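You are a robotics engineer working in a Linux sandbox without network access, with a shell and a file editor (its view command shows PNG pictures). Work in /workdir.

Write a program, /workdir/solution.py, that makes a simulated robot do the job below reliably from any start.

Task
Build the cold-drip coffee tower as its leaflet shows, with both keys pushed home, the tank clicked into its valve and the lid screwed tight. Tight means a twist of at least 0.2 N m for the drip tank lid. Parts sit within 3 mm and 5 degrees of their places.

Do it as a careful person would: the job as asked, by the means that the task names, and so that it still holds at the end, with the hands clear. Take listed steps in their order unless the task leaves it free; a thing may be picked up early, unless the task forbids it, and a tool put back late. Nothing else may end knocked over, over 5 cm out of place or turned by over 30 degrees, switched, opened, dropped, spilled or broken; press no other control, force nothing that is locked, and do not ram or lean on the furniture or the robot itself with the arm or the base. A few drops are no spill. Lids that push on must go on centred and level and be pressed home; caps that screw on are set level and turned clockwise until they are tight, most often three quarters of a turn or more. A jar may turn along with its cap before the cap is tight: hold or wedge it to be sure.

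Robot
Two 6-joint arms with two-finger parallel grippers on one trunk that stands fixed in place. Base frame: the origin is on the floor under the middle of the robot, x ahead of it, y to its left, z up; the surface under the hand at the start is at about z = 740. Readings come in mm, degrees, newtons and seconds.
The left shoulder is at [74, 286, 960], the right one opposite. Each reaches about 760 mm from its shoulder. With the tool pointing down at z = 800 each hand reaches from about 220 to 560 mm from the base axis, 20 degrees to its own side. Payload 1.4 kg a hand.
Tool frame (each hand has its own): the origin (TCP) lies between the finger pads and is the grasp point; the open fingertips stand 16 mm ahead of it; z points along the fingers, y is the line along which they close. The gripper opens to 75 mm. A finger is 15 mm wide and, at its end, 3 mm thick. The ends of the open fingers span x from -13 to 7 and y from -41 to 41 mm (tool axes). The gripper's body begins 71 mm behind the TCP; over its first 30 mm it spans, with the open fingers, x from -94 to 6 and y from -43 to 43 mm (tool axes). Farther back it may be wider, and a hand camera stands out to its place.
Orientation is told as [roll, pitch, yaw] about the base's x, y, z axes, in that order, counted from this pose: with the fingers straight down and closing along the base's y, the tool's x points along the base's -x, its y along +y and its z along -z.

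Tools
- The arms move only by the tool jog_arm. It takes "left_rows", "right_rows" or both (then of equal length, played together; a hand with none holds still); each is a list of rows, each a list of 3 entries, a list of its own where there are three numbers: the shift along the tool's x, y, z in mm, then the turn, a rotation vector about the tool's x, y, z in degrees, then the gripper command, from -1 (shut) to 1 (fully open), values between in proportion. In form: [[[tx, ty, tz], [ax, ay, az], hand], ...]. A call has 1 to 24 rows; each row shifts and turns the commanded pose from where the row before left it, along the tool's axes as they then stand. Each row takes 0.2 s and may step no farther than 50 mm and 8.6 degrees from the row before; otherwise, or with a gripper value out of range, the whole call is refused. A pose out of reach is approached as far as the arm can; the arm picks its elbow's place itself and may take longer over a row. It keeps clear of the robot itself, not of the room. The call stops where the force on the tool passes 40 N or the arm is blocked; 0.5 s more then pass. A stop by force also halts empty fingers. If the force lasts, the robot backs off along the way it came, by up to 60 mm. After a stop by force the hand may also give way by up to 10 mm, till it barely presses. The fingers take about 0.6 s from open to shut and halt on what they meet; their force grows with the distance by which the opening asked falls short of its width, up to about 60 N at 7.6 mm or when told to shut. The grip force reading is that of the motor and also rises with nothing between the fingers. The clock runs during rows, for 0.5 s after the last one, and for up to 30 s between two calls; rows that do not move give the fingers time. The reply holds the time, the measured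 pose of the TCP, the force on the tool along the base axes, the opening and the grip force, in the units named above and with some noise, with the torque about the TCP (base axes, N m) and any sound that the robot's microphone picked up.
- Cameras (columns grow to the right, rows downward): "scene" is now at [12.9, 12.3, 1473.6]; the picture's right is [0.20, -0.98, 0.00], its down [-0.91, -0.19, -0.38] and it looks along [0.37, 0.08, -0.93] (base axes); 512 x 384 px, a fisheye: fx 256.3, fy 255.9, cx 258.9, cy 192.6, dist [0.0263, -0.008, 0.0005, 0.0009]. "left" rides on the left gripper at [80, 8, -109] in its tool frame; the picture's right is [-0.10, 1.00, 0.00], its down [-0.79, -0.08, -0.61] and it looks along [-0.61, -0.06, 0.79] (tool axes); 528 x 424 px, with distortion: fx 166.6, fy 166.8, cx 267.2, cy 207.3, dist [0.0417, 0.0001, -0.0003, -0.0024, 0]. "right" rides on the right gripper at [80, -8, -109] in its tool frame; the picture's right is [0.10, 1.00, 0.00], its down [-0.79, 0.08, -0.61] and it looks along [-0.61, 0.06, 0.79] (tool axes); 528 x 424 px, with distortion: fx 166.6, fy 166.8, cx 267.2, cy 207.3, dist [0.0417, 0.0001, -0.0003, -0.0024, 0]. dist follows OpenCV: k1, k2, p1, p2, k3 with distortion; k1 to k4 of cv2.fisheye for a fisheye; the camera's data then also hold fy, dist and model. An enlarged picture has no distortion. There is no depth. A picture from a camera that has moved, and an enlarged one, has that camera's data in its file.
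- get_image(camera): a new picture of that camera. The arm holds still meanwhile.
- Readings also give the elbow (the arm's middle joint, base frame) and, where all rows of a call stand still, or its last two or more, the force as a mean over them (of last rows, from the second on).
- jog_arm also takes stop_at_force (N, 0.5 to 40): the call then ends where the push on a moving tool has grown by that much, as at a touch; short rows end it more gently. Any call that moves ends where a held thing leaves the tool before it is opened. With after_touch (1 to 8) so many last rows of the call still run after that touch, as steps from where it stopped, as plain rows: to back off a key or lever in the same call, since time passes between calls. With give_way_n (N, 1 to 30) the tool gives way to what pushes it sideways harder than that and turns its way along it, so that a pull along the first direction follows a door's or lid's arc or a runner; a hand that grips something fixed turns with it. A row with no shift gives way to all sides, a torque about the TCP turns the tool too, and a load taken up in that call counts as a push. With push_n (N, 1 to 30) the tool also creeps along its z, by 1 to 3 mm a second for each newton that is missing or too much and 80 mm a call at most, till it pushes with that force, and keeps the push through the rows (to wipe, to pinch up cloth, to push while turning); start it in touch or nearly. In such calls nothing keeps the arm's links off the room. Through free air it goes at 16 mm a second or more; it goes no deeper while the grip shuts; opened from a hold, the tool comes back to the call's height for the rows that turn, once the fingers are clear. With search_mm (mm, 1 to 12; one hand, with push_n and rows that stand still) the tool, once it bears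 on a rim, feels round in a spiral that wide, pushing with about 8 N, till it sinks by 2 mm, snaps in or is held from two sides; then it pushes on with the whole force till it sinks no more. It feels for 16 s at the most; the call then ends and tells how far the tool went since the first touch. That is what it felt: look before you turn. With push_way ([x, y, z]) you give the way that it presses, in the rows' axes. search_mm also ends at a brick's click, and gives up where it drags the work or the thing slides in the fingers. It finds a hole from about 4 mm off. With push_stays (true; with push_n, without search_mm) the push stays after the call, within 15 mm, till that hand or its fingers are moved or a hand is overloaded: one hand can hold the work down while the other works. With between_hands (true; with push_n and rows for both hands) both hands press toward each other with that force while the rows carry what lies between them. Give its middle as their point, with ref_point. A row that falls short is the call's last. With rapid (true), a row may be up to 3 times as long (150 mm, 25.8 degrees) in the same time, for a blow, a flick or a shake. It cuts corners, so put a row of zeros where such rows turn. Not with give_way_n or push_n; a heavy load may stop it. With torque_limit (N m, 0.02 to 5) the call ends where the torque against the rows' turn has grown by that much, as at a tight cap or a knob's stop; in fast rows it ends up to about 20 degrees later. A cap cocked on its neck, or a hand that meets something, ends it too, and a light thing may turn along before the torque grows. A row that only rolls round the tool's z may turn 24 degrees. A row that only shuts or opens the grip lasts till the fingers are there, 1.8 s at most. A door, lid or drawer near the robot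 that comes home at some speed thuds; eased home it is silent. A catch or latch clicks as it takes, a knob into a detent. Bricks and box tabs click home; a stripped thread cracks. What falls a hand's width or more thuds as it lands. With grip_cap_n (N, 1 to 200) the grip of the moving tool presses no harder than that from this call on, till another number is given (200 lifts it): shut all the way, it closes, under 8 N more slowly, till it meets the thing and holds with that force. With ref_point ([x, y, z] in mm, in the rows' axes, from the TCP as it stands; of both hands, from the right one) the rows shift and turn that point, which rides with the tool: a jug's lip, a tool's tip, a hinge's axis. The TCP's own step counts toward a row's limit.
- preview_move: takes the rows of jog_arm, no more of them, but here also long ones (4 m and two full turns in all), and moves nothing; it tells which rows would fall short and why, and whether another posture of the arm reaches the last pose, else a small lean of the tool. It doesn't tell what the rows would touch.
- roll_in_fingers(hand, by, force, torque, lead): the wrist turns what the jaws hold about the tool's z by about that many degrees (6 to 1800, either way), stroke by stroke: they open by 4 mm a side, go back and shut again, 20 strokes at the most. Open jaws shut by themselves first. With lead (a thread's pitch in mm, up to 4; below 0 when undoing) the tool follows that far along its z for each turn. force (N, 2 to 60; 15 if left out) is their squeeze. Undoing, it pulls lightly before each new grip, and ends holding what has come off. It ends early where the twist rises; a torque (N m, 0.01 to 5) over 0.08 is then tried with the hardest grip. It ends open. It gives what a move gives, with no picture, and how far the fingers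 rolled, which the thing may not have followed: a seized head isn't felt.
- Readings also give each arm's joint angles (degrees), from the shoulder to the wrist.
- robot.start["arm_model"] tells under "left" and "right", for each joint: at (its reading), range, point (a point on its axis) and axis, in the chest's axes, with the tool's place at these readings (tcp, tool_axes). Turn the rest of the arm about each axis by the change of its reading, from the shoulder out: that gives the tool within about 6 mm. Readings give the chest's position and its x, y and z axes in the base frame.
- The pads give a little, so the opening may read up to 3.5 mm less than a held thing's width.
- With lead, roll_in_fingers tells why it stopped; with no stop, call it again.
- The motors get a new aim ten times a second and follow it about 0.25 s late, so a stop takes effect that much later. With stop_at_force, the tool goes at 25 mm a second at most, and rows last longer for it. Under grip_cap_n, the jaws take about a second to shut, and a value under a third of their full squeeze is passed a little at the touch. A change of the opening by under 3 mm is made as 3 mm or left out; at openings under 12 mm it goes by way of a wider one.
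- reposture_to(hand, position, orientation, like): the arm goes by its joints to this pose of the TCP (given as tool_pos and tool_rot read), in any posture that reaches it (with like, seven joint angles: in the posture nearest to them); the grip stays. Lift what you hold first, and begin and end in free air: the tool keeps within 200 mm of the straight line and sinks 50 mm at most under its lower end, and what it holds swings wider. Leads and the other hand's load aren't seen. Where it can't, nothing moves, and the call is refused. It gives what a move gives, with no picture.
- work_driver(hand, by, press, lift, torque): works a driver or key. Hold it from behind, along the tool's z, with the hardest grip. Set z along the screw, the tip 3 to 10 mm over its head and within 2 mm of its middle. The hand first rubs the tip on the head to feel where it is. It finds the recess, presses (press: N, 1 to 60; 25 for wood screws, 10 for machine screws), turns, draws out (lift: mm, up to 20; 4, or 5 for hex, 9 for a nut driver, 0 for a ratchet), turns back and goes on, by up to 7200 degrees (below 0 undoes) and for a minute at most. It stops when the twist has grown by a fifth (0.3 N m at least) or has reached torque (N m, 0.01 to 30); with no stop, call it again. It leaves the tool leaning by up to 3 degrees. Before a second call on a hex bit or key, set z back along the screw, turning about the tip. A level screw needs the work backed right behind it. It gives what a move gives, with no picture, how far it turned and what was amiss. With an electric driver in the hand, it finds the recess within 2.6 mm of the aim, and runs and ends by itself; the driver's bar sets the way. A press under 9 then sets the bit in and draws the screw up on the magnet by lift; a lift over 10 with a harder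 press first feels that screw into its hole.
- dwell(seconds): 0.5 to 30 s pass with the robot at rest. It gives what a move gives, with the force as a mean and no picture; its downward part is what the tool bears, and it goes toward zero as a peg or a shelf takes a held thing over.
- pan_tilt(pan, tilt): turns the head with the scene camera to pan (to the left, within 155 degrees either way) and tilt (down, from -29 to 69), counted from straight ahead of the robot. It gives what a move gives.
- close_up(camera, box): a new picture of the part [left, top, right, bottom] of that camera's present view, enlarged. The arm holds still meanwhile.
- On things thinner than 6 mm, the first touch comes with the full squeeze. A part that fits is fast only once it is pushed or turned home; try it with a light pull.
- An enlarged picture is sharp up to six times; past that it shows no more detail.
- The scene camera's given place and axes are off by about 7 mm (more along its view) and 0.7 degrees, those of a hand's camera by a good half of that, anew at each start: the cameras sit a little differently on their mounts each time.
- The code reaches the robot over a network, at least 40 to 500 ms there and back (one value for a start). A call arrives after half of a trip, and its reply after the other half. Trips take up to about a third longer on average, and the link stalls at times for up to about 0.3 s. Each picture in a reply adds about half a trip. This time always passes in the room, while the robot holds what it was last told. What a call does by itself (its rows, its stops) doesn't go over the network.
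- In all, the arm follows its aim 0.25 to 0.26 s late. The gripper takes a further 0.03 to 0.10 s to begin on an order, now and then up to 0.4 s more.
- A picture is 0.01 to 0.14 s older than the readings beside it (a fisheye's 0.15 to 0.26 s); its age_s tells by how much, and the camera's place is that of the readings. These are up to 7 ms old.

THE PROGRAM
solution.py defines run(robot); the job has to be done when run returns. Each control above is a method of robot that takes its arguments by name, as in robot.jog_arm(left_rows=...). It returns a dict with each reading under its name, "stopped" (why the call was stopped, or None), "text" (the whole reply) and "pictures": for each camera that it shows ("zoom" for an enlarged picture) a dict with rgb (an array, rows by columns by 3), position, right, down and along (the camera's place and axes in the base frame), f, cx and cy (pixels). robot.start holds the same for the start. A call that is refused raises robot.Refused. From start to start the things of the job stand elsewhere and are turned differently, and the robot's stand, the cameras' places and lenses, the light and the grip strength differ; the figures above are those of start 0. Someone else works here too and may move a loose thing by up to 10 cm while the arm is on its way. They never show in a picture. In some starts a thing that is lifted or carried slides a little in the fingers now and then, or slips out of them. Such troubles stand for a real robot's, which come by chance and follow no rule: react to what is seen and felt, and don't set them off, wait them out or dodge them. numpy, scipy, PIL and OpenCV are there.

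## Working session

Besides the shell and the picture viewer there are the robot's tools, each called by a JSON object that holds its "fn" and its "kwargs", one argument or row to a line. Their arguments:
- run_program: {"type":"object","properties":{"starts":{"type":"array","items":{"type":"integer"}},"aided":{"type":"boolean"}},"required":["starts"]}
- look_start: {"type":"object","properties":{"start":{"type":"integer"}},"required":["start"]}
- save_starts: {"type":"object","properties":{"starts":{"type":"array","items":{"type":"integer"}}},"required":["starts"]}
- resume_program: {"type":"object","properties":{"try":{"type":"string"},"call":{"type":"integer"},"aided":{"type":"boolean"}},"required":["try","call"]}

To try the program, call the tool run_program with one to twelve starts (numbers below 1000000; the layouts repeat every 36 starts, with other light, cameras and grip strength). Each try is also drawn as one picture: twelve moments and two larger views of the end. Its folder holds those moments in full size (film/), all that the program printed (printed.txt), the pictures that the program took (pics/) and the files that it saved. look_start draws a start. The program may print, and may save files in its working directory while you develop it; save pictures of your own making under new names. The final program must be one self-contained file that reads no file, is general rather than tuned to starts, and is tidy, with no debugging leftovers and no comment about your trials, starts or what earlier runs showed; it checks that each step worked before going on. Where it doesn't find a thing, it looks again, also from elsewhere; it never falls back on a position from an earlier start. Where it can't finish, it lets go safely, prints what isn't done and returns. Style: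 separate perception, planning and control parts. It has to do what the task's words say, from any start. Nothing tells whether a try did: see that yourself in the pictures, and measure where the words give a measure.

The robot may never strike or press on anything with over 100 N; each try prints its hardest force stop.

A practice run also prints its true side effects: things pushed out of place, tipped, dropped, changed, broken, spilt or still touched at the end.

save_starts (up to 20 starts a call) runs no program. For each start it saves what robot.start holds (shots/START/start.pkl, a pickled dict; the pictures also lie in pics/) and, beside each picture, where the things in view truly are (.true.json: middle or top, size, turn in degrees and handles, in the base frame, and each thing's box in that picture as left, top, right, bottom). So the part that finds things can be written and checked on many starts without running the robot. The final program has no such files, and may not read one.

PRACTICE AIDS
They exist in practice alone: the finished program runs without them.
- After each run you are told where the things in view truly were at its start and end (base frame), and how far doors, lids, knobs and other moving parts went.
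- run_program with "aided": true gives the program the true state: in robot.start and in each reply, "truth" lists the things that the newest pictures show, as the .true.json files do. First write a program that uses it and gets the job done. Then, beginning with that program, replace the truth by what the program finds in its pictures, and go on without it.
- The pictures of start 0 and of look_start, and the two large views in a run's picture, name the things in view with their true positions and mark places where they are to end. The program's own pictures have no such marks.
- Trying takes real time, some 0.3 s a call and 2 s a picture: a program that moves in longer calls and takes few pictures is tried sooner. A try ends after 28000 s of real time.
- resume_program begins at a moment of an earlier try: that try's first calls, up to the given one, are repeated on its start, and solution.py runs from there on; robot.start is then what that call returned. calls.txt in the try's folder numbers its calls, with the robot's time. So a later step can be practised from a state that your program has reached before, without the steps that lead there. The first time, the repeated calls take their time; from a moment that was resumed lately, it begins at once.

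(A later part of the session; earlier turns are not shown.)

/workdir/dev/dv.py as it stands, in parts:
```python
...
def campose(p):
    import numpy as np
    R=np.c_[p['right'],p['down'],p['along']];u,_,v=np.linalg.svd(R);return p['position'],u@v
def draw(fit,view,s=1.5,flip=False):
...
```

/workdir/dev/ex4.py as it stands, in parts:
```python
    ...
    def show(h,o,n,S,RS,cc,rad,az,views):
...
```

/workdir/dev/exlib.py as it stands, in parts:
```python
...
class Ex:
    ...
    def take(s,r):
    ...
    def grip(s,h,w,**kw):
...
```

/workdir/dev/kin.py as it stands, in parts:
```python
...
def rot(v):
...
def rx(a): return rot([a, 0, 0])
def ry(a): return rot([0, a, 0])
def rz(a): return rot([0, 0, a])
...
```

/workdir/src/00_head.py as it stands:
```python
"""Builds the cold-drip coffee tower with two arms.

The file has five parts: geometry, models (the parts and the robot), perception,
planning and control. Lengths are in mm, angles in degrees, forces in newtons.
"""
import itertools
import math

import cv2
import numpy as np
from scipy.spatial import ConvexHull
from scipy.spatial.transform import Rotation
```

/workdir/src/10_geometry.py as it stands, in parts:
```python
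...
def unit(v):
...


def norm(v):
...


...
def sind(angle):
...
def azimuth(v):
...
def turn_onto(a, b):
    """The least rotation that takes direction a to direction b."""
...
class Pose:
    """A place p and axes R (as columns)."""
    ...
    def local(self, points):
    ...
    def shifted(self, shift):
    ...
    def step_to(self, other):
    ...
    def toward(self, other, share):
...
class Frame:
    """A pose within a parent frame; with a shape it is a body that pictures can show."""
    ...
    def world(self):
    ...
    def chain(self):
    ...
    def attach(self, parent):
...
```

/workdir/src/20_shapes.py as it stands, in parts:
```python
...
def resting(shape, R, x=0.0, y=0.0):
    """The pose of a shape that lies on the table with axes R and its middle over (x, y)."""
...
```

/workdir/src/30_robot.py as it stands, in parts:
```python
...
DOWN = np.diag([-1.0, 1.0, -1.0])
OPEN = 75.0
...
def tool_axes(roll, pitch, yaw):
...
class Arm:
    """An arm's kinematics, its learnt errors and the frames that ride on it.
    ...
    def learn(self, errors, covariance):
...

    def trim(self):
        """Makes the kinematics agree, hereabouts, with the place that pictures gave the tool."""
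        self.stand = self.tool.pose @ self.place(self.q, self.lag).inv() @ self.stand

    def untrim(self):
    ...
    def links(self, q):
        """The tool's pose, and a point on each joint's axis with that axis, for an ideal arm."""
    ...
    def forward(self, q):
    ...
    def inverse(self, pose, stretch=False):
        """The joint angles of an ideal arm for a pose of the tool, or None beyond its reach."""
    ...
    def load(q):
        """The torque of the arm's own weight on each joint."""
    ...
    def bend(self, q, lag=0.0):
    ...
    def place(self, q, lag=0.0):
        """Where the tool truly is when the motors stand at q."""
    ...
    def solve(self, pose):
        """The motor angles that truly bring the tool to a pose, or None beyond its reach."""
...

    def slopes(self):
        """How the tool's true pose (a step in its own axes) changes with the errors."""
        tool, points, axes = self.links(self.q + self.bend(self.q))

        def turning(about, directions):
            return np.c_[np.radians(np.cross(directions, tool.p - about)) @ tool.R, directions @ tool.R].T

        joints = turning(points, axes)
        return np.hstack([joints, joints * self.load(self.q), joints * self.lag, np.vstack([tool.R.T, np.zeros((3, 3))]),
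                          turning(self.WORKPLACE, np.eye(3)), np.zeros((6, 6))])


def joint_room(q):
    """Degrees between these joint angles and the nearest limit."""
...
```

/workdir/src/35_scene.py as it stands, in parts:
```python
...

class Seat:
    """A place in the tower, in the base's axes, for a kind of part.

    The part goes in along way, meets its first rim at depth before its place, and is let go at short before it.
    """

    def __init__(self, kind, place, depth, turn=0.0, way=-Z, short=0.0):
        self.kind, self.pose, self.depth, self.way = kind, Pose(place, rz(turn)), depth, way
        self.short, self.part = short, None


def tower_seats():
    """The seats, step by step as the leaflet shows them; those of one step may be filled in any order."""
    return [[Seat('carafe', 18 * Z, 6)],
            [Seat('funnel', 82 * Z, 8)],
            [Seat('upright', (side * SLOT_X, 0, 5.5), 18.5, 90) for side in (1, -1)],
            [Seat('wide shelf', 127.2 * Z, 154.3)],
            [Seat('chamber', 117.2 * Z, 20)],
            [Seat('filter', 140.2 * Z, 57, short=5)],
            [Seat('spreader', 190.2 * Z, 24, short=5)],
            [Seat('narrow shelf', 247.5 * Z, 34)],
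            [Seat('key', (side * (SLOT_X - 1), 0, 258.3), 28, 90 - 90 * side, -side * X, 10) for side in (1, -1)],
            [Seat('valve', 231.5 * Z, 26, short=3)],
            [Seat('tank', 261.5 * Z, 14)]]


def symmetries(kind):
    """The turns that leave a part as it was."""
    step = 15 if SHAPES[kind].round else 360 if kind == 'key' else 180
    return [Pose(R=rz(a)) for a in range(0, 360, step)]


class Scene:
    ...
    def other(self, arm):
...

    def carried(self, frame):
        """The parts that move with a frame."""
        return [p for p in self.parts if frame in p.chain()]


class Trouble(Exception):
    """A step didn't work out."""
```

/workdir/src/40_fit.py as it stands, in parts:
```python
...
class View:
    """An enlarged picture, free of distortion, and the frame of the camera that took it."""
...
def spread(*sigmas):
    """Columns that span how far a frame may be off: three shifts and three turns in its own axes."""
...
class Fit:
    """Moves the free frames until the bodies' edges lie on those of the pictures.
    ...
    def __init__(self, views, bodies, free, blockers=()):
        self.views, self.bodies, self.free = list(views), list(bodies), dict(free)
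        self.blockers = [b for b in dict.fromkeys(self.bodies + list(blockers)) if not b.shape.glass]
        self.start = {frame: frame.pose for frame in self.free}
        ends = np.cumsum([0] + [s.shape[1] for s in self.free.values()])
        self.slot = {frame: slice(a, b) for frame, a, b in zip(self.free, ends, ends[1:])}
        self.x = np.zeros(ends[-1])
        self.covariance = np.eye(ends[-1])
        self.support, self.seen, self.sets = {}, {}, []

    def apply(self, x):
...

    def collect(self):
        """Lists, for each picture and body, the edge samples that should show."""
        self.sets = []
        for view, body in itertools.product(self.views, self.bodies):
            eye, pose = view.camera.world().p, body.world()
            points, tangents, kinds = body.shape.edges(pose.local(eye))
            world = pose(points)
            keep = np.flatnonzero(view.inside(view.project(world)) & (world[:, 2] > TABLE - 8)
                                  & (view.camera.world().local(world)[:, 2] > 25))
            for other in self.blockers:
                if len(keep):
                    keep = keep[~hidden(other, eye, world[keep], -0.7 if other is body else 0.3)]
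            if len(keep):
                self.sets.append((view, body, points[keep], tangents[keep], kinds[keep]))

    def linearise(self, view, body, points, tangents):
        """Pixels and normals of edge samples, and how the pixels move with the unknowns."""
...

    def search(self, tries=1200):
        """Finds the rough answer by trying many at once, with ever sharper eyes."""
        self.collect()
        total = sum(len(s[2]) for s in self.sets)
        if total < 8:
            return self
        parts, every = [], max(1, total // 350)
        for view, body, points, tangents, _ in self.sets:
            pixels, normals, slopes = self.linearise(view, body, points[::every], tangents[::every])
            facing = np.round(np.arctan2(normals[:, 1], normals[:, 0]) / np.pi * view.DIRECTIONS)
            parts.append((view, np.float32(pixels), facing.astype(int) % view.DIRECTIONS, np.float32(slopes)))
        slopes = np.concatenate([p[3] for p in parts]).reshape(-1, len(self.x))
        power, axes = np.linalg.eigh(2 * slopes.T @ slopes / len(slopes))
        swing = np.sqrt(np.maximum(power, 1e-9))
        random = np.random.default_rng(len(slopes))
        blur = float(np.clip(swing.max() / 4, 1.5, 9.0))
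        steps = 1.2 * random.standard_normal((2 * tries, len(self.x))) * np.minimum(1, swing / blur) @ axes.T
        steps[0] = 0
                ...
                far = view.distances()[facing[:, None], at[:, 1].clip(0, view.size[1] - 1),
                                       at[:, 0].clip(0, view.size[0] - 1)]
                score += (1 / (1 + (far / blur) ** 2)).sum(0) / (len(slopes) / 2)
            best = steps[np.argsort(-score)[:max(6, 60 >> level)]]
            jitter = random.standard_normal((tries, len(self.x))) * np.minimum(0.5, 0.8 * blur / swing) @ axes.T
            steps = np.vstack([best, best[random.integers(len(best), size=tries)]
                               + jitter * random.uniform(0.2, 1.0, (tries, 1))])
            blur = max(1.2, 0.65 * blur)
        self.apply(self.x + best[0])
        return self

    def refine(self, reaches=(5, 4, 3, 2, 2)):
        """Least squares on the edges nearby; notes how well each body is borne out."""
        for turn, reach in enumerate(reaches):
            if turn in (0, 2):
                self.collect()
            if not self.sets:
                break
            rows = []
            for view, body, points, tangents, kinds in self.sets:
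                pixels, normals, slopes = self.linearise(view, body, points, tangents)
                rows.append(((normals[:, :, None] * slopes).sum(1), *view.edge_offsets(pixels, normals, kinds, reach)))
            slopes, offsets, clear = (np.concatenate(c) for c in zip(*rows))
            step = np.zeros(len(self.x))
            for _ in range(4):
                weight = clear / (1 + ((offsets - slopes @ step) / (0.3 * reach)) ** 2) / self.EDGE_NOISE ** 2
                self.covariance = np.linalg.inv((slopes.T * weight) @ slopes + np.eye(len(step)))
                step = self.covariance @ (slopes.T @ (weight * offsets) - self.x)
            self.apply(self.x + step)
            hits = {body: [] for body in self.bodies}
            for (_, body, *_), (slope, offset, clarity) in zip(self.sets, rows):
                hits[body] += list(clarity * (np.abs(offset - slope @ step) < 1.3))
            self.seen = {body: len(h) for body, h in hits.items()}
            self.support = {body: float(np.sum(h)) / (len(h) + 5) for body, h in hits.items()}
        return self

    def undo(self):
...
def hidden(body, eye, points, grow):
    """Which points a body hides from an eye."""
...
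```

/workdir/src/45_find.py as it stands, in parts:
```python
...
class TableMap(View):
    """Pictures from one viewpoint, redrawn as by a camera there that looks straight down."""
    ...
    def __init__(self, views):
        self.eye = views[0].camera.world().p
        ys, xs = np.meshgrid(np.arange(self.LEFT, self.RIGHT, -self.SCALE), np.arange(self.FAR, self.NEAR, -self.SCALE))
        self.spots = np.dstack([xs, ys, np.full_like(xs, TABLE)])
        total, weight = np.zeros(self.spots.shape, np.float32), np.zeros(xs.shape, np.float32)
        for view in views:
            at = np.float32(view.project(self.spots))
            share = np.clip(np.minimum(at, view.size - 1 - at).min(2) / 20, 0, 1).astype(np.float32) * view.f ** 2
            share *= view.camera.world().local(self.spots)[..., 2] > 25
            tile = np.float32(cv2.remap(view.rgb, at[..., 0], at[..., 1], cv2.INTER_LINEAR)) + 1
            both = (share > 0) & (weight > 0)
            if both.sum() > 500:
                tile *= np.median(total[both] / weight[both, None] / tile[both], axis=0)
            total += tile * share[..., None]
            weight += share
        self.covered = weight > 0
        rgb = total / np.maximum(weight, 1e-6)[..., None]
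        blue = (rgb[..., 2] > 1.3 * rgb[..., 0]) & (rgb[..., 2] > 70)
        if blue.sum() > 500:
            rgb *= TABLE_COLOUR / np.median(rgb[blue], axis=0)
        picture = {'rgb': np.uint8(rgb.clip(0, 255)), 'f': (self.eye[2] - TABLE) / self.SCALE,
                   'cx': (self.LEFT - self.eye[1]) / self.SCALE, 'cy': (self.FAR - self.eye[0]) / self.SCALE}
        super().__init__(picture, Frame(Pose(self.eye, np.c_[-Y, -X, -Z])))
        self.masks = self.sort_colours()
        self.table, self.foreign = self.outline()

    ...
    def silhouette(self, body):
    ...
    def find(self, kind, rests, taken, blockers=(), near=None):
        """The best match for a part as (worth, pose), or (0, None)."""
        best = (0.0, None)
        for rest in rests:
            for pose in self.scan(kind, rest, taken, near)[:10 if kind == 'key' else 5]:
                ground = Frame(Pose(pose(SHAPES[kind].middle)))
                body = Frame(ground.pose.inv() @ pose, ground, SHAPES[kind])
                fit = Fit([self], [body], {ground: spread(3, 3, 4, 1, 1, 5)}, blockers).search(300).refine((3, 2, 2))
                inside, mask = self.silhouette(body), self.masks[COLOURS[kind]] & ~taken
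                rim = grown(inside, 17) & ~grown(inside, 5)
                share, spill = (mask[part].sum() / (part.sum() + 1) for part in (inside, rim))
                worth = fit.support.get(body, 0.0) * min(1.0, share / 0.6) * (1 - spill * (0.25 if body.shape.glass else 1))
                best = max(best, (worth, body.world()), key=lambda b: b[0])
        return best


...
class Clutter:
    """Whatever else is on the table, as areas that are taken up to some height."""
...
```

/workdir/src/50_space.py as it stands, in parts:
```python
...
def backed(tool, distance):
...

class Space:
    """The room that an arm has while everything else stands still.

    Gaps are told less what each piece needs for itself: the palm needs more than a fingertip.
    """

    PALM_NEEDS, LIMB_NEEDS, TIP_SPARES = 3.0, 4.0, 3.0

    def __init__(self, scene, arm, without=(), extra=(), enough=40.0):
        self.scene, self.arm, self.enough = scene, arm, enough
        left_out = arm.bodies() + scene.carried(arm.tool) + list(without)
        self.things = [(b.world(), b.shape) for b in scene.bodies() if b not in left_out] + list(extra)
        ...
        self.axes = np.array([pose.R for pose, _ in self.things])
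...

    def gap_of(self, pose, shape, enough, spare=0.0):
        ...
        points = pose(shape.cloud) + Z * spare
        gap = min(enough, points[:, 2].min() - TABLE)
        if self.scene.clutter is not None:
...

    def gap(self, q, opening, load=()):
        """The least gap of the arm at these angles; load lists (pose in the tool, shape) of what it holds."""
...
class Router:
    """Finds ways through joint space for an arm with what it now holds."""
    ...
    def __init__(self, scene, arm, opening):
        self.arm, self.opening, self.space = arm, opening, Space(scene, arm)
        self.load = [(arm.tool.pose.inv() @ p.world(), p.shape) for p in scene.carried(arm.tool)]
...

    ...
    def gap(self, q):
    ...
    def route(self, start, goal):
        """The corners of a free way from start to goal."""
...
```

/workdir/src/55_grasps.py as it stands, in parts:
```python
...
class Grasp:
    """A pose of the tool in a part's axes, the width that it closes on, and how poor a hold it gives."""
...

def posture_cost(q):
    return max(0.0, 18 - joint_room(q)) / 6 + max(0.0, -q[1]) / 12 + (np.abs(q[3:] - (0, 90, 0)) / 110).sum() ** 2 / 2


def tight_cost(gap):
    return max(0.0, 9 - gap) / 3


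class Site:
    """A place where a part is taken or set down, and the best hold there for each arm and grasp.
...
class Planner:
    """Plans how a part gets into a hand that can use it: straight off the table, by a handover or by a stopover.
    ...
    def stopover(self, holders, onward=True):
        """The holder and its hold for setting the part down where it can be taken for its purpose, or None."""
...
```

```bash
cd /workdir; python3 - <<'EOF'
s=open('src/40_fit.py').read()
s=s.replace('''    def search(self, tries=1200):
        """Finds the rough answer by trying many at once, with ever sharper eyes."""
        self.collect()
        total = sum(len(s[2]) for s in self.sets)
        if total < 8:
            return self
        parts, every = [], max(1, total // 350)
        for view, body, points, tangents, _ in self.sets:
            pixels, normals, slopes = self.linearise(view, body, points[::every], tangents[::every])
''','''    def search(self, tries=1200, frames=None, views=None, bodies=None):
        """Finds the rough answer by trying many at once, with ever sharper eyes; for some of it, if that is given."""
        self.collect(views, bodies)
        total = sum(len(s[2]) for s in self.sets)
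        if total < 8:
            return self
        parts, every, moving = [], max(1, total // 350), np.zeros(len(self.x))
        for frame in frames or self.free:
            moving[self.slot[frame]] = 1
        for view, body, points, tangents, _ in self.sets:
            pixels, normals, slopes = self.linearise(view, body, points[::every], tangents[::every])
            slopes *= moving
''')
s=s.replace('''        self.apply(self.x + best[0])''','''        self.apply(self.x + best[0] * moving)''')
s=s.replace('''    def collect(self):''','''    def collect(self, views=None, bodies=None):''').replace("itertools.product(self.views, self.bodies)","itertools.product(views or self.views, bodies or self.bodies)")
s=s.replace('''            hits = {body: [] for body in self.bodies}
            for (_, body, *_), (slope, offset, clarity) in zip(self.sets, rows):
                hits[body] += list(clarity * (np.abs(offset - slope @ step) < 1.3))
            self.seen = {body: len(h) for body, h in hits.items()}
            self.support = {body: float(np.sum(h)) / (len(h) + 5) for body, h in hits.items()}
        return self
''','''            self.hits = [(view, body, clarity * (np.abs(offset - slope @ step) < 1.3))
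                         for (view, body, *_), (slope, offset, clarity) in zip(self.sets, rows)]
        return self

    def seen(self, bodies, views=None):
        """How many edge samples of these bodies should show."""
        return sum(len(hits) for view, body, hits in self.hits if body in bodies and view in (views or self.views))

    def support(self, bodies, views=None):
        """The share of those samples that the pictures bear out."""
        found = sum(hits.sum() for view, body, hits in self.hits if body in bodies and view in (views or self.views))
        return float(found) / (self.seen(bodies, views) + 5)
''')
s=s.replace("self.support, self.seen, self.sets = {}, {}, []","self.sets, self.hits = [], []")
open('src/40_fit.py','w').write(s)
s=open('src/45_find.py').read()
s=s.replace("fit.support.get(body, 0.0)","fit.support([body])")
open('src/45_find.py','w').write(s)

s=open('src/35_scene.py').read()
a=s.index('class Seat:');b=s.index('def symmetries')
s=s[:a]+'''class Seat:
    """A place in the tower, in the base's axes, for a kind of part; hosts are the kinds of part that it goes into.

    The part goes in along way, meets its first rim at depth before its place, and is let go at short before it.
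    """

    def __init__(self, kind, hosts, place, depth, turn=0.0, way=-Z, short=0.0):
        self.kind, self.hosts, self.pose = kind, hosts, Pose(place, rz(turn))
        self.depth, self.way, self.short = depth, way, short
        self.part = None


def tower_seats():
    """The seats, step by step as the leaflet shows them; those of one step may be filled in any order."""
    return [[Seat('carafe', ['base'], 18 * Z, 6)],
            [Seat('funnel', ['carafe'], 82 * Z, 8)],
            [Seat('upright', ['base'], (side * SLOT_X, 0, 5.5), 18.5, 90) for side in (1, -1)],
            [Seat('wide shelf', ['upright'], 127.2 * Z, 154.3)],
            [Seat('chamber', ['wide shelf'], 117.2 * Z, 20)],
            [Seat('filter', ['chamber', 'upright'], 140.2 * Z, 57, short=5)],
            [Seat('spreader', ['chamber', 'filter', 'upright'], 190.2 * Z, 24, short=5)],
            [Seat('narrow shelf', ['upright'], 247.5 * Z, 34)],
            [Seat('key', ['upright', 'narrow shelf'], (side * (SLOT_X - 1), 0, 258.3), 28, 90 - 90 * side, -side * X, 10)
             for side in (1, -1)],
            [Seat('valve', ['narrow shelf'], 231.5 * Z, 26, short=3)],
            [Seat('tank', ['valve', 'narrow shelf'], 261.5 * Z, 14)]]


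'''+s[b:]
s=s.replace('''    def carried(self''','''    def built(self, *kinds):
        """The parts of these kinds that are in the tower."""
        return [p for p in self.carried(self.base) if p.name in kinds]

    def carried(self''')
open('src/35_scene.py','w').write(s)

s=open('src/50_space.py').read()
s=s.replace("extra=(), enough=40.0):\n        self.scene, self.arm, self.enough = scene, arm, enough","extra=(), enough=40.0, height_counts=1.0):\n        self.scene, self.arm, self.enough, self.height_counts = scene, arm, enough, height_counts")
s=s.replace("gap = min(enough, points[:, 2].min() - TABLE)","gap = min(enough, (points[:, 2].min() - TABLE) * self.height_counts)")
s=s.replace("opening, Space(scene, arm)","opening, Space(scene, arm, height_counts=0.35)")
s+='''

def viewpoints(arm, target, distances, count):
    """Angles of an arm, at random, at which its camera has a point in clear view beside the fingers."""
    found = []
    limits = [distances, (-120, 120), (12, 80), (-3, 20), (-25, 25), (-35, 35)]
    for distance, heading, dip, ahead, aside, roll in np.random.default_rng(2).uniform(*zip(*limits), (count, 6)):
        looking = rz(heading) @ ry(dip - 90) @ DOWN @ rz(roll)
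        R = looking @ rx(aside) @ ry(ahead)
        q = arm.solve(Pose(target - looking[:, 2] * distance - R @ arm.lens, R))
        if joint_room(q) > 6 and q[1] > -12:
            found.append(q)
    return found


def calibration_tour(scene, arm, count):
    """Postures as unlike as can be, from all of which the arm's camera sees the base."""
    space, target = Space(scene, arm, enough=60.0), scene.base.world()(24 * Z)
    choices = [q for q in viewpoints(arm, target, (230, 400), 900) if q[2] < 140 and space.gap(q, OPEN) > 55]
    choices = np.array([q for q in choices if arm.place(q)(arm.lens)[2] > 880])
    chosen = [int(np.argmin(np.abs(choices - np.median(choices, axis=0)).sum(1)))]
    while len(chosen) < min(count, len(choices)):
        chosen.append(int(np.linalg.norm(choices[:, None] - choices[chosen], axis=2).min(1).argmax()))
    tour = [choices[chosen.pop(0)]]
    while chosen:
        tour.append(choices[chosen.pop(int(np.argmin(np.abs(choices[chosen] - tour[-1]).sum(1))))])
    return tour


def lookout(scene, arm, points, eyes):
    """Angles at which an arm's camera sees these points best, and from another side than these eyes do."""
    target, options = points.mean(0), []
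    blockers = [b for b in scene.bodies() if b not in arm.bodies() and not b.shape.glass]
    for q in viewpoints(arm, target, (170, 300), 1500):
        eye = arm.place(q)(arm.lens)
        sight = unit(target - eye)
        alike = max([abs(sight @ unit(target - other)) for other in eyes], default=0.0)
        options.append((norm(target - eye) / 100 + 2 * alike ** 2 + 2 * abs(sight[2] + 0.45) + posture_cost(q) / 3, q, eye))
    space, best = Space(scene, arm), (math.inf, None)
    for cost, q, eye in sorted(options, key=lambda o: o[0])[:150]:
        if cost < best[0] and space.gap(q, OPEN) > 30:
            cost += 6 * np.any([hidden(body, eye, points, -0.5) for body in blockers], axis=0).mean()
            best = min(best, (cost, q), key=lambda b: b[0])
    return best[1]
'''
s=s.replace('''class Space:''','''def posture_cost(q):
    return max(0.0, 18 - joint_room(q)) / 6 + max(0.0, -q[1]) / 12 + (np.abs(q[3:] - (0, 90, 0)) / 110).sum() ** 2 / 2


class Space:''')
open('src/50_space.py','w').write(s)
s=open('src/55_grasps.py').read()
a=s.index('def posture_cost');b=s.index('def tight_cost')
s=s[:a]+s[b:]
open('src/55_grasps.py','w').write(s)
EOF
cat > src/47_eyes.py <<'EOF'


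# =============================================================================
# Perception: looking with the robot's cameras
# =============================================================================

def camera_pose(picture):
    left, _, right = np.linalg.svd(np.c_[picture['right'], picture['down'], picture['along']])
    return Pose(picture['position'], left @ right)


def raw_pixels(picture, points):
    """Where points, in a camera's axes, fall in its plain picture."""
    k, off_axis = picture['dist'], np.maximum(np.hypot(points[:, 0], points[:, 1]), 1e-9)
    angle = np.minimum(np.arctan2(off_axis, points[:, 2]), 1.25)
    r = angle if picture['model'] == 'fisheye' else np.tan(angle)
    r = r * (1 + k[0] * r ** 2 + k[1] * r ** 4)
    return points[:, :2] * (r / off_axis)[:, None] * (picture['f'], picture['fy']) + (picture['cx'], picture['cy'])


class Eyes:
    """Takes pictures and brings the scene up to date with them. A camera is an arm, or None for the head's."""

    FINDING_ORDER = ['base', 'upright', 'upright', 'wide shelf', 'narrow shelf', 'spreader', 'valve', 'lid', 'funnel',
                     'filter', 'tank', 'carafe', 'chamber', 'key', 'key']
    WOBBLE = spread(2, 2, 2, 0.35, 0.35, 0.35)
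    SLIDE = spread(2.5, 0.5, 2.5, 1.5, 4, 1.5)

    def __init__(self, robot, scene):
        self.robot, self.scene = robot, scene
        self.plain = {arm: robot.start['pictures'][arm.name] for arm in scene.arms}
        self.cameras = {arm: Frame(arm.reading.inv() @ camera_pose(self.plain[arm]), arm.mount) for arm in scene.arms}
        self.head = Frame(Pose())
        self.sightings = {arm: [] for arm in scene.arms}

    def face_table(self):
        self.robot.pan_tilt(pan=0, tilt=60)
        self.plain[None] = self.robot.get_image(camera='scene')['pictures']['scene']
        self.head.pose = Pose(self.plain[None]['position'])
        self.cameras[None] = Frame(self.head.pose.inv() @ camera_pose(self.plain[None]), self.head)

    def zoom(self, camera, point, radius):
        """An enlarged picture of what is within a radius of a point, or None if the camera faces away from it."""
        plain, frame = self.plain[camera], self.cameras[camera]
        middle = frame.world().local(point)
        pixels = raw_pixels(plain, middle + radius * np.array([X, -X, Y, -Y]))
        half = max(np.ptp(pixels, axis=0).max() / 2, 24)
        low, high = (np.clip(pixels.mean(0) + side * half, 0, plain['rgb'].shape[1::-1]).astype(int) for side in (-1, 1))
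        if middle[2] < 30 or (high - low).min() < 0.7 * half:
            return None
        reply = self.robot.close_up(camera=camera.name if camera else 'scene', box=[*low.tolist(), *high.tolist()])
        picture = reply['pictures']['zoom']
        if camera:
            frame = Frame(camera.reading.inv() @ camera_pose(picture), camera.mount)
        return View(picture, frame)

    def map_table(self):
        tiles = itertools.product((310, 630), (460, 160, -140, -460))
        return TableMap([view for view in (self.zoom(None, np.array([x, y, 750.0]), 185) for x, y in tiles) if view])

    def discover(self):
        """Finds all parts on the table; says whether that worked."""
        scene, table_map = self.scene, self.map_table()
        taken, parts = np.zeros_like(table_map.covered), []
        for kind in self.FINDING_ORDER:
            worth, pose = table_map.find(kind, RESTS[kind][:1], taken, parts)
            if worth < 0.3:
                return False
            parts.append(Frame(pose, shape=SHAPES[kind], name=kind))
            taken |= table_map.silhouette(parts[-1])
        scene.parts, scene.base = parts, parts[0]
        for part in parts:
            self.lay_down(part, RESTS[part.name][0], 8.0 if part.name in RACKED else 0.0)
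        self.level_head()
        table_map = TableMap(table_map.views)
        for part in parts[1:]:
            self.refit([table_map], part, spread(5, 5, 0.5, 0.3, 0.3, 2))
        scene.clutter = Clutter(table_map, parts)
        return True

    def lay_down(self, part, rest, height):
        """Slides a part along the head camera's line of sight till it rests at a height over the table."""
        eye, middle = self.head.pose.p, part.world()(part.shape.middle)
        pose = resting(part.shape, rz(azimuth((part.world().R @ rest.T)[:, 0])) @ rest).shifted(Z * height)
        share = (pose(part.shape.middle)[2] - eye[2]) / (middle[2] - eye[2])
        part.put(pose.shifted((eye + (middle - eye) * share) * (1, 1, 0)))

    def level_head(self):
        """Corrects the head camera's height and lean by the wooden parts, which lie level at known heights."""
        wood = [part for part in self.scene.parts if COLOURS[part.name] == 'wood']
        views = [self.zoom(None, part.world()(part.shape.middle), part.shape.radius + 15) for part in wood]
        grounds = [self.ground(part) for part in wood]
        free = {self.head: spread(0, 0, 10, 1, 1, 0), **{ground: spread(12, 12, 0.2, 0, 0, 1) for ground in grounds}}
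        Fit([view for view in views if view], wood, free, self.scene.parts).refine((7, 6, 5, 4, 3, 2, 2))
        for part in wood:
            part.attach(None)

    @staticmethod
    def ground(part):
        """Hangs a part on a level frame at its middle, about which a fit can move it."""
        part.attach(Frame(Pose(part.world()(part.shape.middle))))
        return part.parent

    def refit(self, views, part, freedom, wobbling=(), least=0.0):
        """Fits a part that isn't held to pictures, keeps the result if it is borne out, and tells how well it is."""
        parent, ground = part.parent, self.ground(part)
        bodies = self.scene.carried(part)
        fit = Fit(views, bodies, {ground: freedom, **{arm.tool: self.WOBBLE for arm in wobbling}}, self.scene.bodies())
        support = fit.search().refine().support(bodies)
        if support < least:
            fit.undo()
        part.attach(parent)
        return support

    def sight_base(self, arm):
        """Learns more of an arm's errors from where its camera sees the base; says whether it saw it."""
        base = self.scene.base
        view = self.zoom(arm, base.world()(24 * Z), 135)
        slopes = arm.slopes()
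        slopes[:, Arm.MOUNT] = np.eye(6)
        doubt = np.linalg.cholesky(slopes @ arm.covariance @ slopes.T + self.WOBBLE ** 2 / 4)
        for tries in (2000, 5000) if view else ():
            fit = Fit([view], [base], {arm.mount: doubt}, self.scene.bodies())
            fit.search(tries).search().refine((8, 6, 4, 3, 2, 2))
            seen_at = arm.mount.world()
            fit.undo()
            if fit.support([base]) > 0.65 and fit.seen([base]) > 120:
                noise = doubt @ fit.covariance @ doubt.T + np.diag([0.3, 0.3, 0.3, 0.04, 0.04, 0.04]) ** 2
                self.sightings[arm].append((arm.q, arm.lag, seen_at, noise))
                arm.calibrate(self.sightings[arm])
                return True
        return False

    def check_base(self):
        """Follows small shifts of the tower; says whether it is still about where it was."""
        base = self.scene.base
        view = self.zoom(None, base.world()(24 * Z), 130)
        ground = self.ground(base)
        fit = Fit([view], [base], {ground: spread(3, 3, 0, 0, 0, 1.5)}, self.scene.bodies()).search().refine()
        found = fit.support([base]) > 0.55
        if not found:
            fit.undo()
        base.attach(None)
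        return found or fit.seen([base]) < 80

    def sight(self, arm, part):
        """Fixes a loose part in relation to a hand that hovers before it; says whether it was there."""
        reach = min(part.shape.radius, 90) + 22
        view = self.zoom(arm, part.world()(part.shape.middle), reach)
        if view is None:
            return False
        unsure = 4.0 if part.name in ('tank', 'chamber') else 0.5
        support = self.refit([view], part, spread(4, 4, unsure, unsure, unsure, 4), [arm], 0.4)
        arm.trim()
        return support >= 0.4

    def check_grip(self, arm, loosely=1.0):
        """Finds how a hand holds its part, and tells how well that is borne out."""
        bodies = self.scene.carried(arm.grip)
        view = self.zoom(arm, arm.tool.pose(Z * 12), min(arm.held.shape.radius + 25, 85))
        fit = Fit([view], bodies, {arm.grip: self.SLIDE * loosely}, self.scene.bodies()).search(2000).refine()
        if fit.support(bodies) < 0.35:
            fit.undo()
        arm.regrip()
        return fit.support(bodies)

    def gauge(self, arm, hosts, point, radius, helper=None):
        """Fixes the part in a hand in relation to its hosts; tells how well each of the two is borne out."""
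        held = self.scene.carried(arm.grip)
        views = {camera: self.zoom(camera, point, radius) for camera in [arm, None] + ([helper] if helper else [])}
        views = {camera.tool if camera else self.head: view for camera, view in views.items() if view}
        stays = {frame: frame.pose for frame in views if frame is not arm.tool}
        free = {arm.tool: self.WOBBLE, arm.grip: self.SLIDE / 2, **{frame: self.WOBBLE / 1.3 for frame in stays}}
        fit = Fit(views.values(), held + hosts, free, self.scene.bodies())
        for frame, view in views.items():
            fit.search(600, [frame], [view], [host for host in hosts if frame not in host.chain()])
        fit.search(1000, [arm.grip] + ([] if arm.tool in views else [arm.tool]), bodies=held)
        fit.refine((5, 4, 3, 3, 2, 2))
        for frame, pose in stays.items():
            frame.pose = pose
        arm.trim()
        arm.regrip()
        return fit.support(held), fit.support(hosts)
EOF
python3 - <<'EOF'
s=open('/workdir/src/45_find.py').read()
s=s.replace("        self.eye = views[0].camera.world().p\n","        self.views, self.eye = views, views[0].camera.world().p\n")
open('/workdir/src/45_find.py','w').write(s)
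s=open('/workdir/src/30_robot.py').read()
s=s.replace('''    def trim(self):''','''    def calibrate(self, sightings):
        """Learns the errors from (angles, lag, true pose of the camera's mount, its covariance)."""
        prior = np.diag(self.DOUBT ** 2)
        for _ in range(3):
            slopes, misses = [], []
            for q, lag, seen_at, _ in sightings:
                slopes.append(self.slopes(q, lag))
                miss = (self.place(q, lag) @ self.mount.pose).step_to(seen_at)
                misses.append(miss + slopes[-1] @ (self.errors - self.USUAL))
            slopes = np.vstack(slopes)
            gain = prior @ slopes.T @ np.linalg.inv(slopes @ prior @ slopes.T + block_diag(*[s[3] for s in sightings]))
            self.learn(self.USUAL + gain @ np.concatenate(misses), prior - gain @ slopes @ prior)

    def regrip(self):
        """Moves what a fit has learnt of the grip into the pose of the held part."""
        self.held.pose, self.grip.pose = self.grip.pose @ self.held.pose, Pose()

    def trim(self):''')
s=s.replace('''    def slopes(self):
        """How the tool's true pose (a step in its own axes) changes with the errors."""
        tool, points, axes = self.links(self.q + self.bend(self.q))''','''    def slopes(self, q, lag):
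        """How the true pose of the camera's mount (a step in the tool's axes) changes with the errors."""
        tool, points, axes = self.links(q + self.bend(q))''')
s=s.replace("joints * self.load(self.q), joints * self.lag,","joints * self.load(q), joints * lag,").replace("np.zeros((6, 6))])","np.eye(6)])")
open('/workdir/src/30_robot.py','w').write(s)
s=open('/workdir/src/47_eyes.py').read()
s=s.replace("        slopes = arm.slopes()\n        slopes[:, Arm.MOUNT] = np.eye(6)\n","        slopes = arm.slopes(arm.q, arm.lag)\n")
open('/workdir/src/47_eyes.py','w').write(s)
s=open('/workdir/src/00_head.py').read()
s=s.replace("from scipy.spatial import","from scipy.linalg import block_diag\nfrom scipy.spatial import",1)
open('/workdir/src/00_head.py','w').write(s)
EOF
cat > src/60_driver.py <<'EOF'


# =============================================================================
# Control: moving the arms
# =============================================================================

class Driver:
    """Moves the arms, and keeps the scene's arms up to date with the readings.

    An arm's aim is the pose that its motors are told; the soft arm trails it, and presses when it lies beyond a touch.
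    """

    STIFFNESS = 0.6

    def __init__(self, robot, scene):
        self.robot, self.scene = robot, scene
        self.note(robot.start)
        self.aim = {arm: arm.reading for arm in scene.arms}
        self.asked = {arm: OPEN for arm in scene.arms}

    def note(self, reply):
        self.reply = reply
        for arm in self.scene.arms:
            arm.note(Pose(reply[arm.name + '_tool_pos'], tool_axes(*reply[arm.name + '_tool_rot'])),
                     reply[arm.name + '_opening'])

    def play(self, arm, aims, **options):
        """Runs through these aims, one a row; says whether it got to the end."""
        poses = [self.aim[arm]]
        for aim in aims:
            step, last = poses[-1].step_to(aim), poses[-1]
            count = math.ceil(max(norm(step[:3]) / 48, norm(step[3:]) / 8.3, 1))
            poses += [last.toward(aim, (k + 1) / count) for k in range(count)]
        steps = [a.step_to(b).tolist() for a, b in zip(poses, poses[1:])]
        calls = math.ceil(len(steps) / 24)
        for part in np.array_split(np.arange(len(steps)), calls):
            rows = [[steps[k][:3], steps[k][3:], 2 * self.asked[arm] / OPEN - 1] for k in part]
            self.note(self.robot.jog_arm(**{arm.name + '_rows': rows}, **options))
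            self.aim[arm] = poses[part[-1] + 1]
            if self.reply['stopped'] or 'out of reach' in self.reply['text']:
                self.aim[arm] = arm.reading
                return False
        return True

    def aim_for(self, arm, pose):
        """The aim that truly brings the tool to a pose."""
        q = arm.solve(pose)
        if joint_room(q) < 0:
            raise Trouble('a pose is out of reach')
        return arm.forward(q)

    def travel(self, arm, goal, opening=None):
        """Goes round everything to these joint angles."""
        arm.untrim()
        widest = arm.opening if opening is None else max(opening, arm.opening)
        if opening is not None:
            self.asked[arm] = opening
        router = Router(self.scene, arm, widest)
        steps = router.steps(router.route(arm.q, goal))
        if not self.play(arm, [arm.forward(q) for q in steps + [goal]]):
            raise Trouble('the %s arm was stopped on its way' % arm.name)

    def travel_to(self, arm, pose, opening=None):
        arm.untrim()
        q = arm.solve(pose)
        if joint_room(q) < 2:
            raise Trouble('a pose is out of reach')
        self.travel(arm, q, opening)

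    def park(self, arm):
        """Takes an arm out of the way and out of the head camera's view."""
        q = arm.inverse(Pose((170, 560 * arm.side, 980), tool_axes(0, 0, 60 * arm.side)))
        if np.abs(q - arm.q).max() > 4:
            self.travel(arm, q, None if arm.held else OPEN)

    def glide(self, arm, pose, pace=8.0):
        """Goes straight to a pose, by so many mm a row."""
        return self.glide_aim(arm, self.aim_for(arm, pose), pace)

    def glide_aim(self, arm, aim, pace):
        start = self.aim[arm]
        step = start.step_to(aim)
        count = math.ceil(max(norm(step[:3]) / pace, 3 * norm(step[3:]) / pace, 1))
        return self.play(arm, [start.toward(aim, (k + 1) / count) for k in range(count)] + [aim])

    def push(self, arm, shift, pace=2.0):
        """Shifts the aim from where it is."""
        return self.glide_aim(arm, self.aim[arm].shifted(shift), pace)

    def relax(self, arm):
        """Stops pressing."""
        self.glide_aim(arm, arm.reading, 4.0)

    def settle(self, arm, pose, point=(0, 0, 0), within=0.5, loose=None, rounds=6):
        """Works against the joints' friction till a point of the tool is where it is in a pose; tells what is left.

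        Along the direction loose, three times as much is let pass. The wrist sticks and jumps, so it is left alone if it can be.
        """
        goal = arm.solve(pose)
        for turn in range(rounds + 1):
            miss = pose(point) - arm.tool.pose(point)
            left = norm(miss if loose is None else miss - loose * (loose @ miss) * 2 / 3)
            wrist = np.where(np.abs(goal - arm.q) > 0.6, 0.6 * (goal - arm.q), 0.0) * (0, 0, 0, 1, 1, 1)
            if turn == rounds or left < within and (turn > 1 or not wrist.any()):
                return left
            slopes = np.array([arm.place(arm.q + d)(point) - arm.place(arm.q)(point) for d in 0.1 * np.eye(6)]).T / 0.1
            change = wrist + np.r_[np.linalg.lstsq(slopes[:, :3], 0.7 * miss - slopes @ wrist, rcond=0.05)[0], 0, 0, 0]
            aim = arm.forward(arm.inverse(self.aim[arm], stretch=True) + np.clip(change, -1.5, 1.5))
            self.play(arm, [aim, aim])

    def wiggle(self, arm, way, size, turns=2, twist=0.0, about=None):
        """Circles the aim round the direction way, wider and then narrower again, and twists it to and fro."""
        start, across = self.aim[arm], turn_onto(Z, way)
        about, aims = start.p if about is None else about, []
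        for k in range(1, 8 * turns + 1):
            swell = math.sin(math.pi * k / (8 * turns)) ** 0.5
            turned = start.turned(rot(way * twist * swell * sind(100 * k)), about)
            aims.append(turned.shifted(across @ rz(45 * k) @ X * size * swell))
        return self.play(arm, aims + [start])

    def open(self, arm, opening):
        self.asked[arm] = opening
        self.play(arm, [self.aim[arm]] * 3)

    def shut(self, arm, force):
        self.asked[arm] = 0.0
        self.play(arm, [self.aim[arm]] * 6, grip_cap_n=force)
EOF
cat > src/70_hands.py <<'EOF'


# =============================================================================
# Control: handling parts
# =============================================================================

SQUEEZE = {'wood': 60, 'glass': 30, 'black': 35, 'steel': 30, 'red': 30, 'pale': 40, 'brass': 30}


class Hands:
    """Takes parts, passes them on and sets them down."""

    def __init__(self, scene, eyes, driver):
        self.scene, self.eyes, self.driver = scene, eyes, driver

    @staticmethod
    def grasp_of(arm):
        """The grasp that a hand truly has."""
        return Grasp(arm.held.pose.inv(), arm.opening + 1.2)

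    def fetch(self, part, purpose):
        """Gets a part into a hand that can use it, and gives the hold for its purpose."""
        for _ in range(6):
            planner = Planner(self.scene, part, purpose)
            arm = next((a for a in self.scene.arms if a.held is part), None)
            if arm is None:
                self.pick(part, planner.pick())
                continue
            grasp = self.grasp_of(arm)
            hold = purpose.hold(arm, grasp) if purpose.accepts(grasp) else None
            if hold:
                return hold
            self.change_hold(part, planner, [(0.0, arm, grasp)])
        raise Trouble('the %s could not be got hold of rightly' % part.name)

    def change_hold(self, part, planner, holders):
        for change in planner.changes:
            found = change(holders)
            if found and change == planner.handover:
                return self.hand_over(part, holders[0][1], *found[1:])
            if found:
                return self.set_down(part, found[1])
        found = planner.stopover(holders, onward=False)
        if not found:
            raise Trouble('there is no room to set the %s down' % part.name)
        return self.set_down(part, found[1])

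    def pick(self, part, hold):
        arm, driver = hold.arm, self.driver
        if self.scene.other(arm).held is None:
            driver.park(self.scene.other(arm))
        part.put(hold.pose)
        driver.travel_to(arm, hold.tool.shifted(hold.away * Site.STANDOFF), hold.opening)
        if not self.eyes.sight(arm, part):
            raise Trouble('the %s is not where it was' % part.name)
        self.close_in(arm, part, hold.grasp, hold.away)
        driver.glide(arm, arm.tool.pose.shifted(Z * 35), 6.0)
        self.confirm(arm)

    def close_in(self, arm, part, grasp, away):
        """Brings an open hand that is before a part into a grasp, and shuts it."""
        driver, tool = self.driver, part.world() @ grasp.pose
        driver.glide(arm, tool.shifted(away * 30), 14.0)
        driver.glide(arm, tool.shifted(away * 2), 6.0)
        driver.settle(arm, tool, Z * 10, within=0.9, rounds=3)
        driver.shut(arm, SQUEEZE[COLOURS[part.name]])
        if not -4.5 < arm.opening - grasp.width < 2:
            driver.open(arm, grasp.opening(12))
            driver.glide(arm, tool.shifted(away * Site.STANDOFF))
            raise Trouble('the fingers missed the %s' % part.name)
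        off = arm.tool.pose.local(tool.p) * (1, 0, 1)
        arm.held, part.parent, part.pose = part, arm.grip, Pose(off) @ grasp.pose.inv()

    def confirm(self, arm):
        """Makes sure that a hand still has its part, and finds how it lies in the fingers."""
        if arm.opening < 3:
            part, arm.held = arm.held, None
            part.attach(None)
            raise Trouble('the %s slipped out' % part.name)
        if self.eyes.check_grip(arm) < 0.5:
            self.eyes.check_grip(arm, loosely=3.0)

    def let_go(self, arm, opening, away, parent=None):
        part, arm.held = arm.held, None
        part.attach(parent)
        self.driver.open(arm, opening)
        self.driver.glide(arm, arm.tool.pose.shifted(away * Site.STANDOFF), 6.0)

    def set_down(self, part, hold):
        arm, driver = hold.arm, self.driver
        driver.travel_to(arm, hold.tool.shifted(Z * 35))
        self.confirm(arm)
        tool = hold.pose @ part.pose.inv()
        driver.glide(arm, tool.shifted(Z * 6), 6.0)
        driver.glide(arm, tool.shifted(Z * -6), 2.0)
        driver.relax(arm)
        self.let_go(arm, hold.opening, hold.away)
        self.eyes.lay_down(part, RESTS[part.name][0], 0.0)

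    def hand_over(self, part, giver, angles, take):
        taker, driver = self.scene.other(giver), self.driver
        driver.park(taker)
        driver.travel(giver, angles)
        self.confirm(giver)
        driver.travel_to(taker, backed(part.world() @ take.pose, Site.STANDOFF), take.opening(20))
        self.eyes.gauge(giver, [], part.world()(take.pose.p), 75, taker)
        opening = self.grasp_of(giver).opening(12)
        self.close_in(taker, part, take, -(part.world() @ take.pose).R[:, 2])
        giver.held = None
        driver.open(giver, opening)
        driver.glide(giver, backed(giver.tool.pose, Site.STANDOFF), 8.0)
        self.confirm(taker)
        driver.park(giver)
EOF
```

```text
(no output)
```

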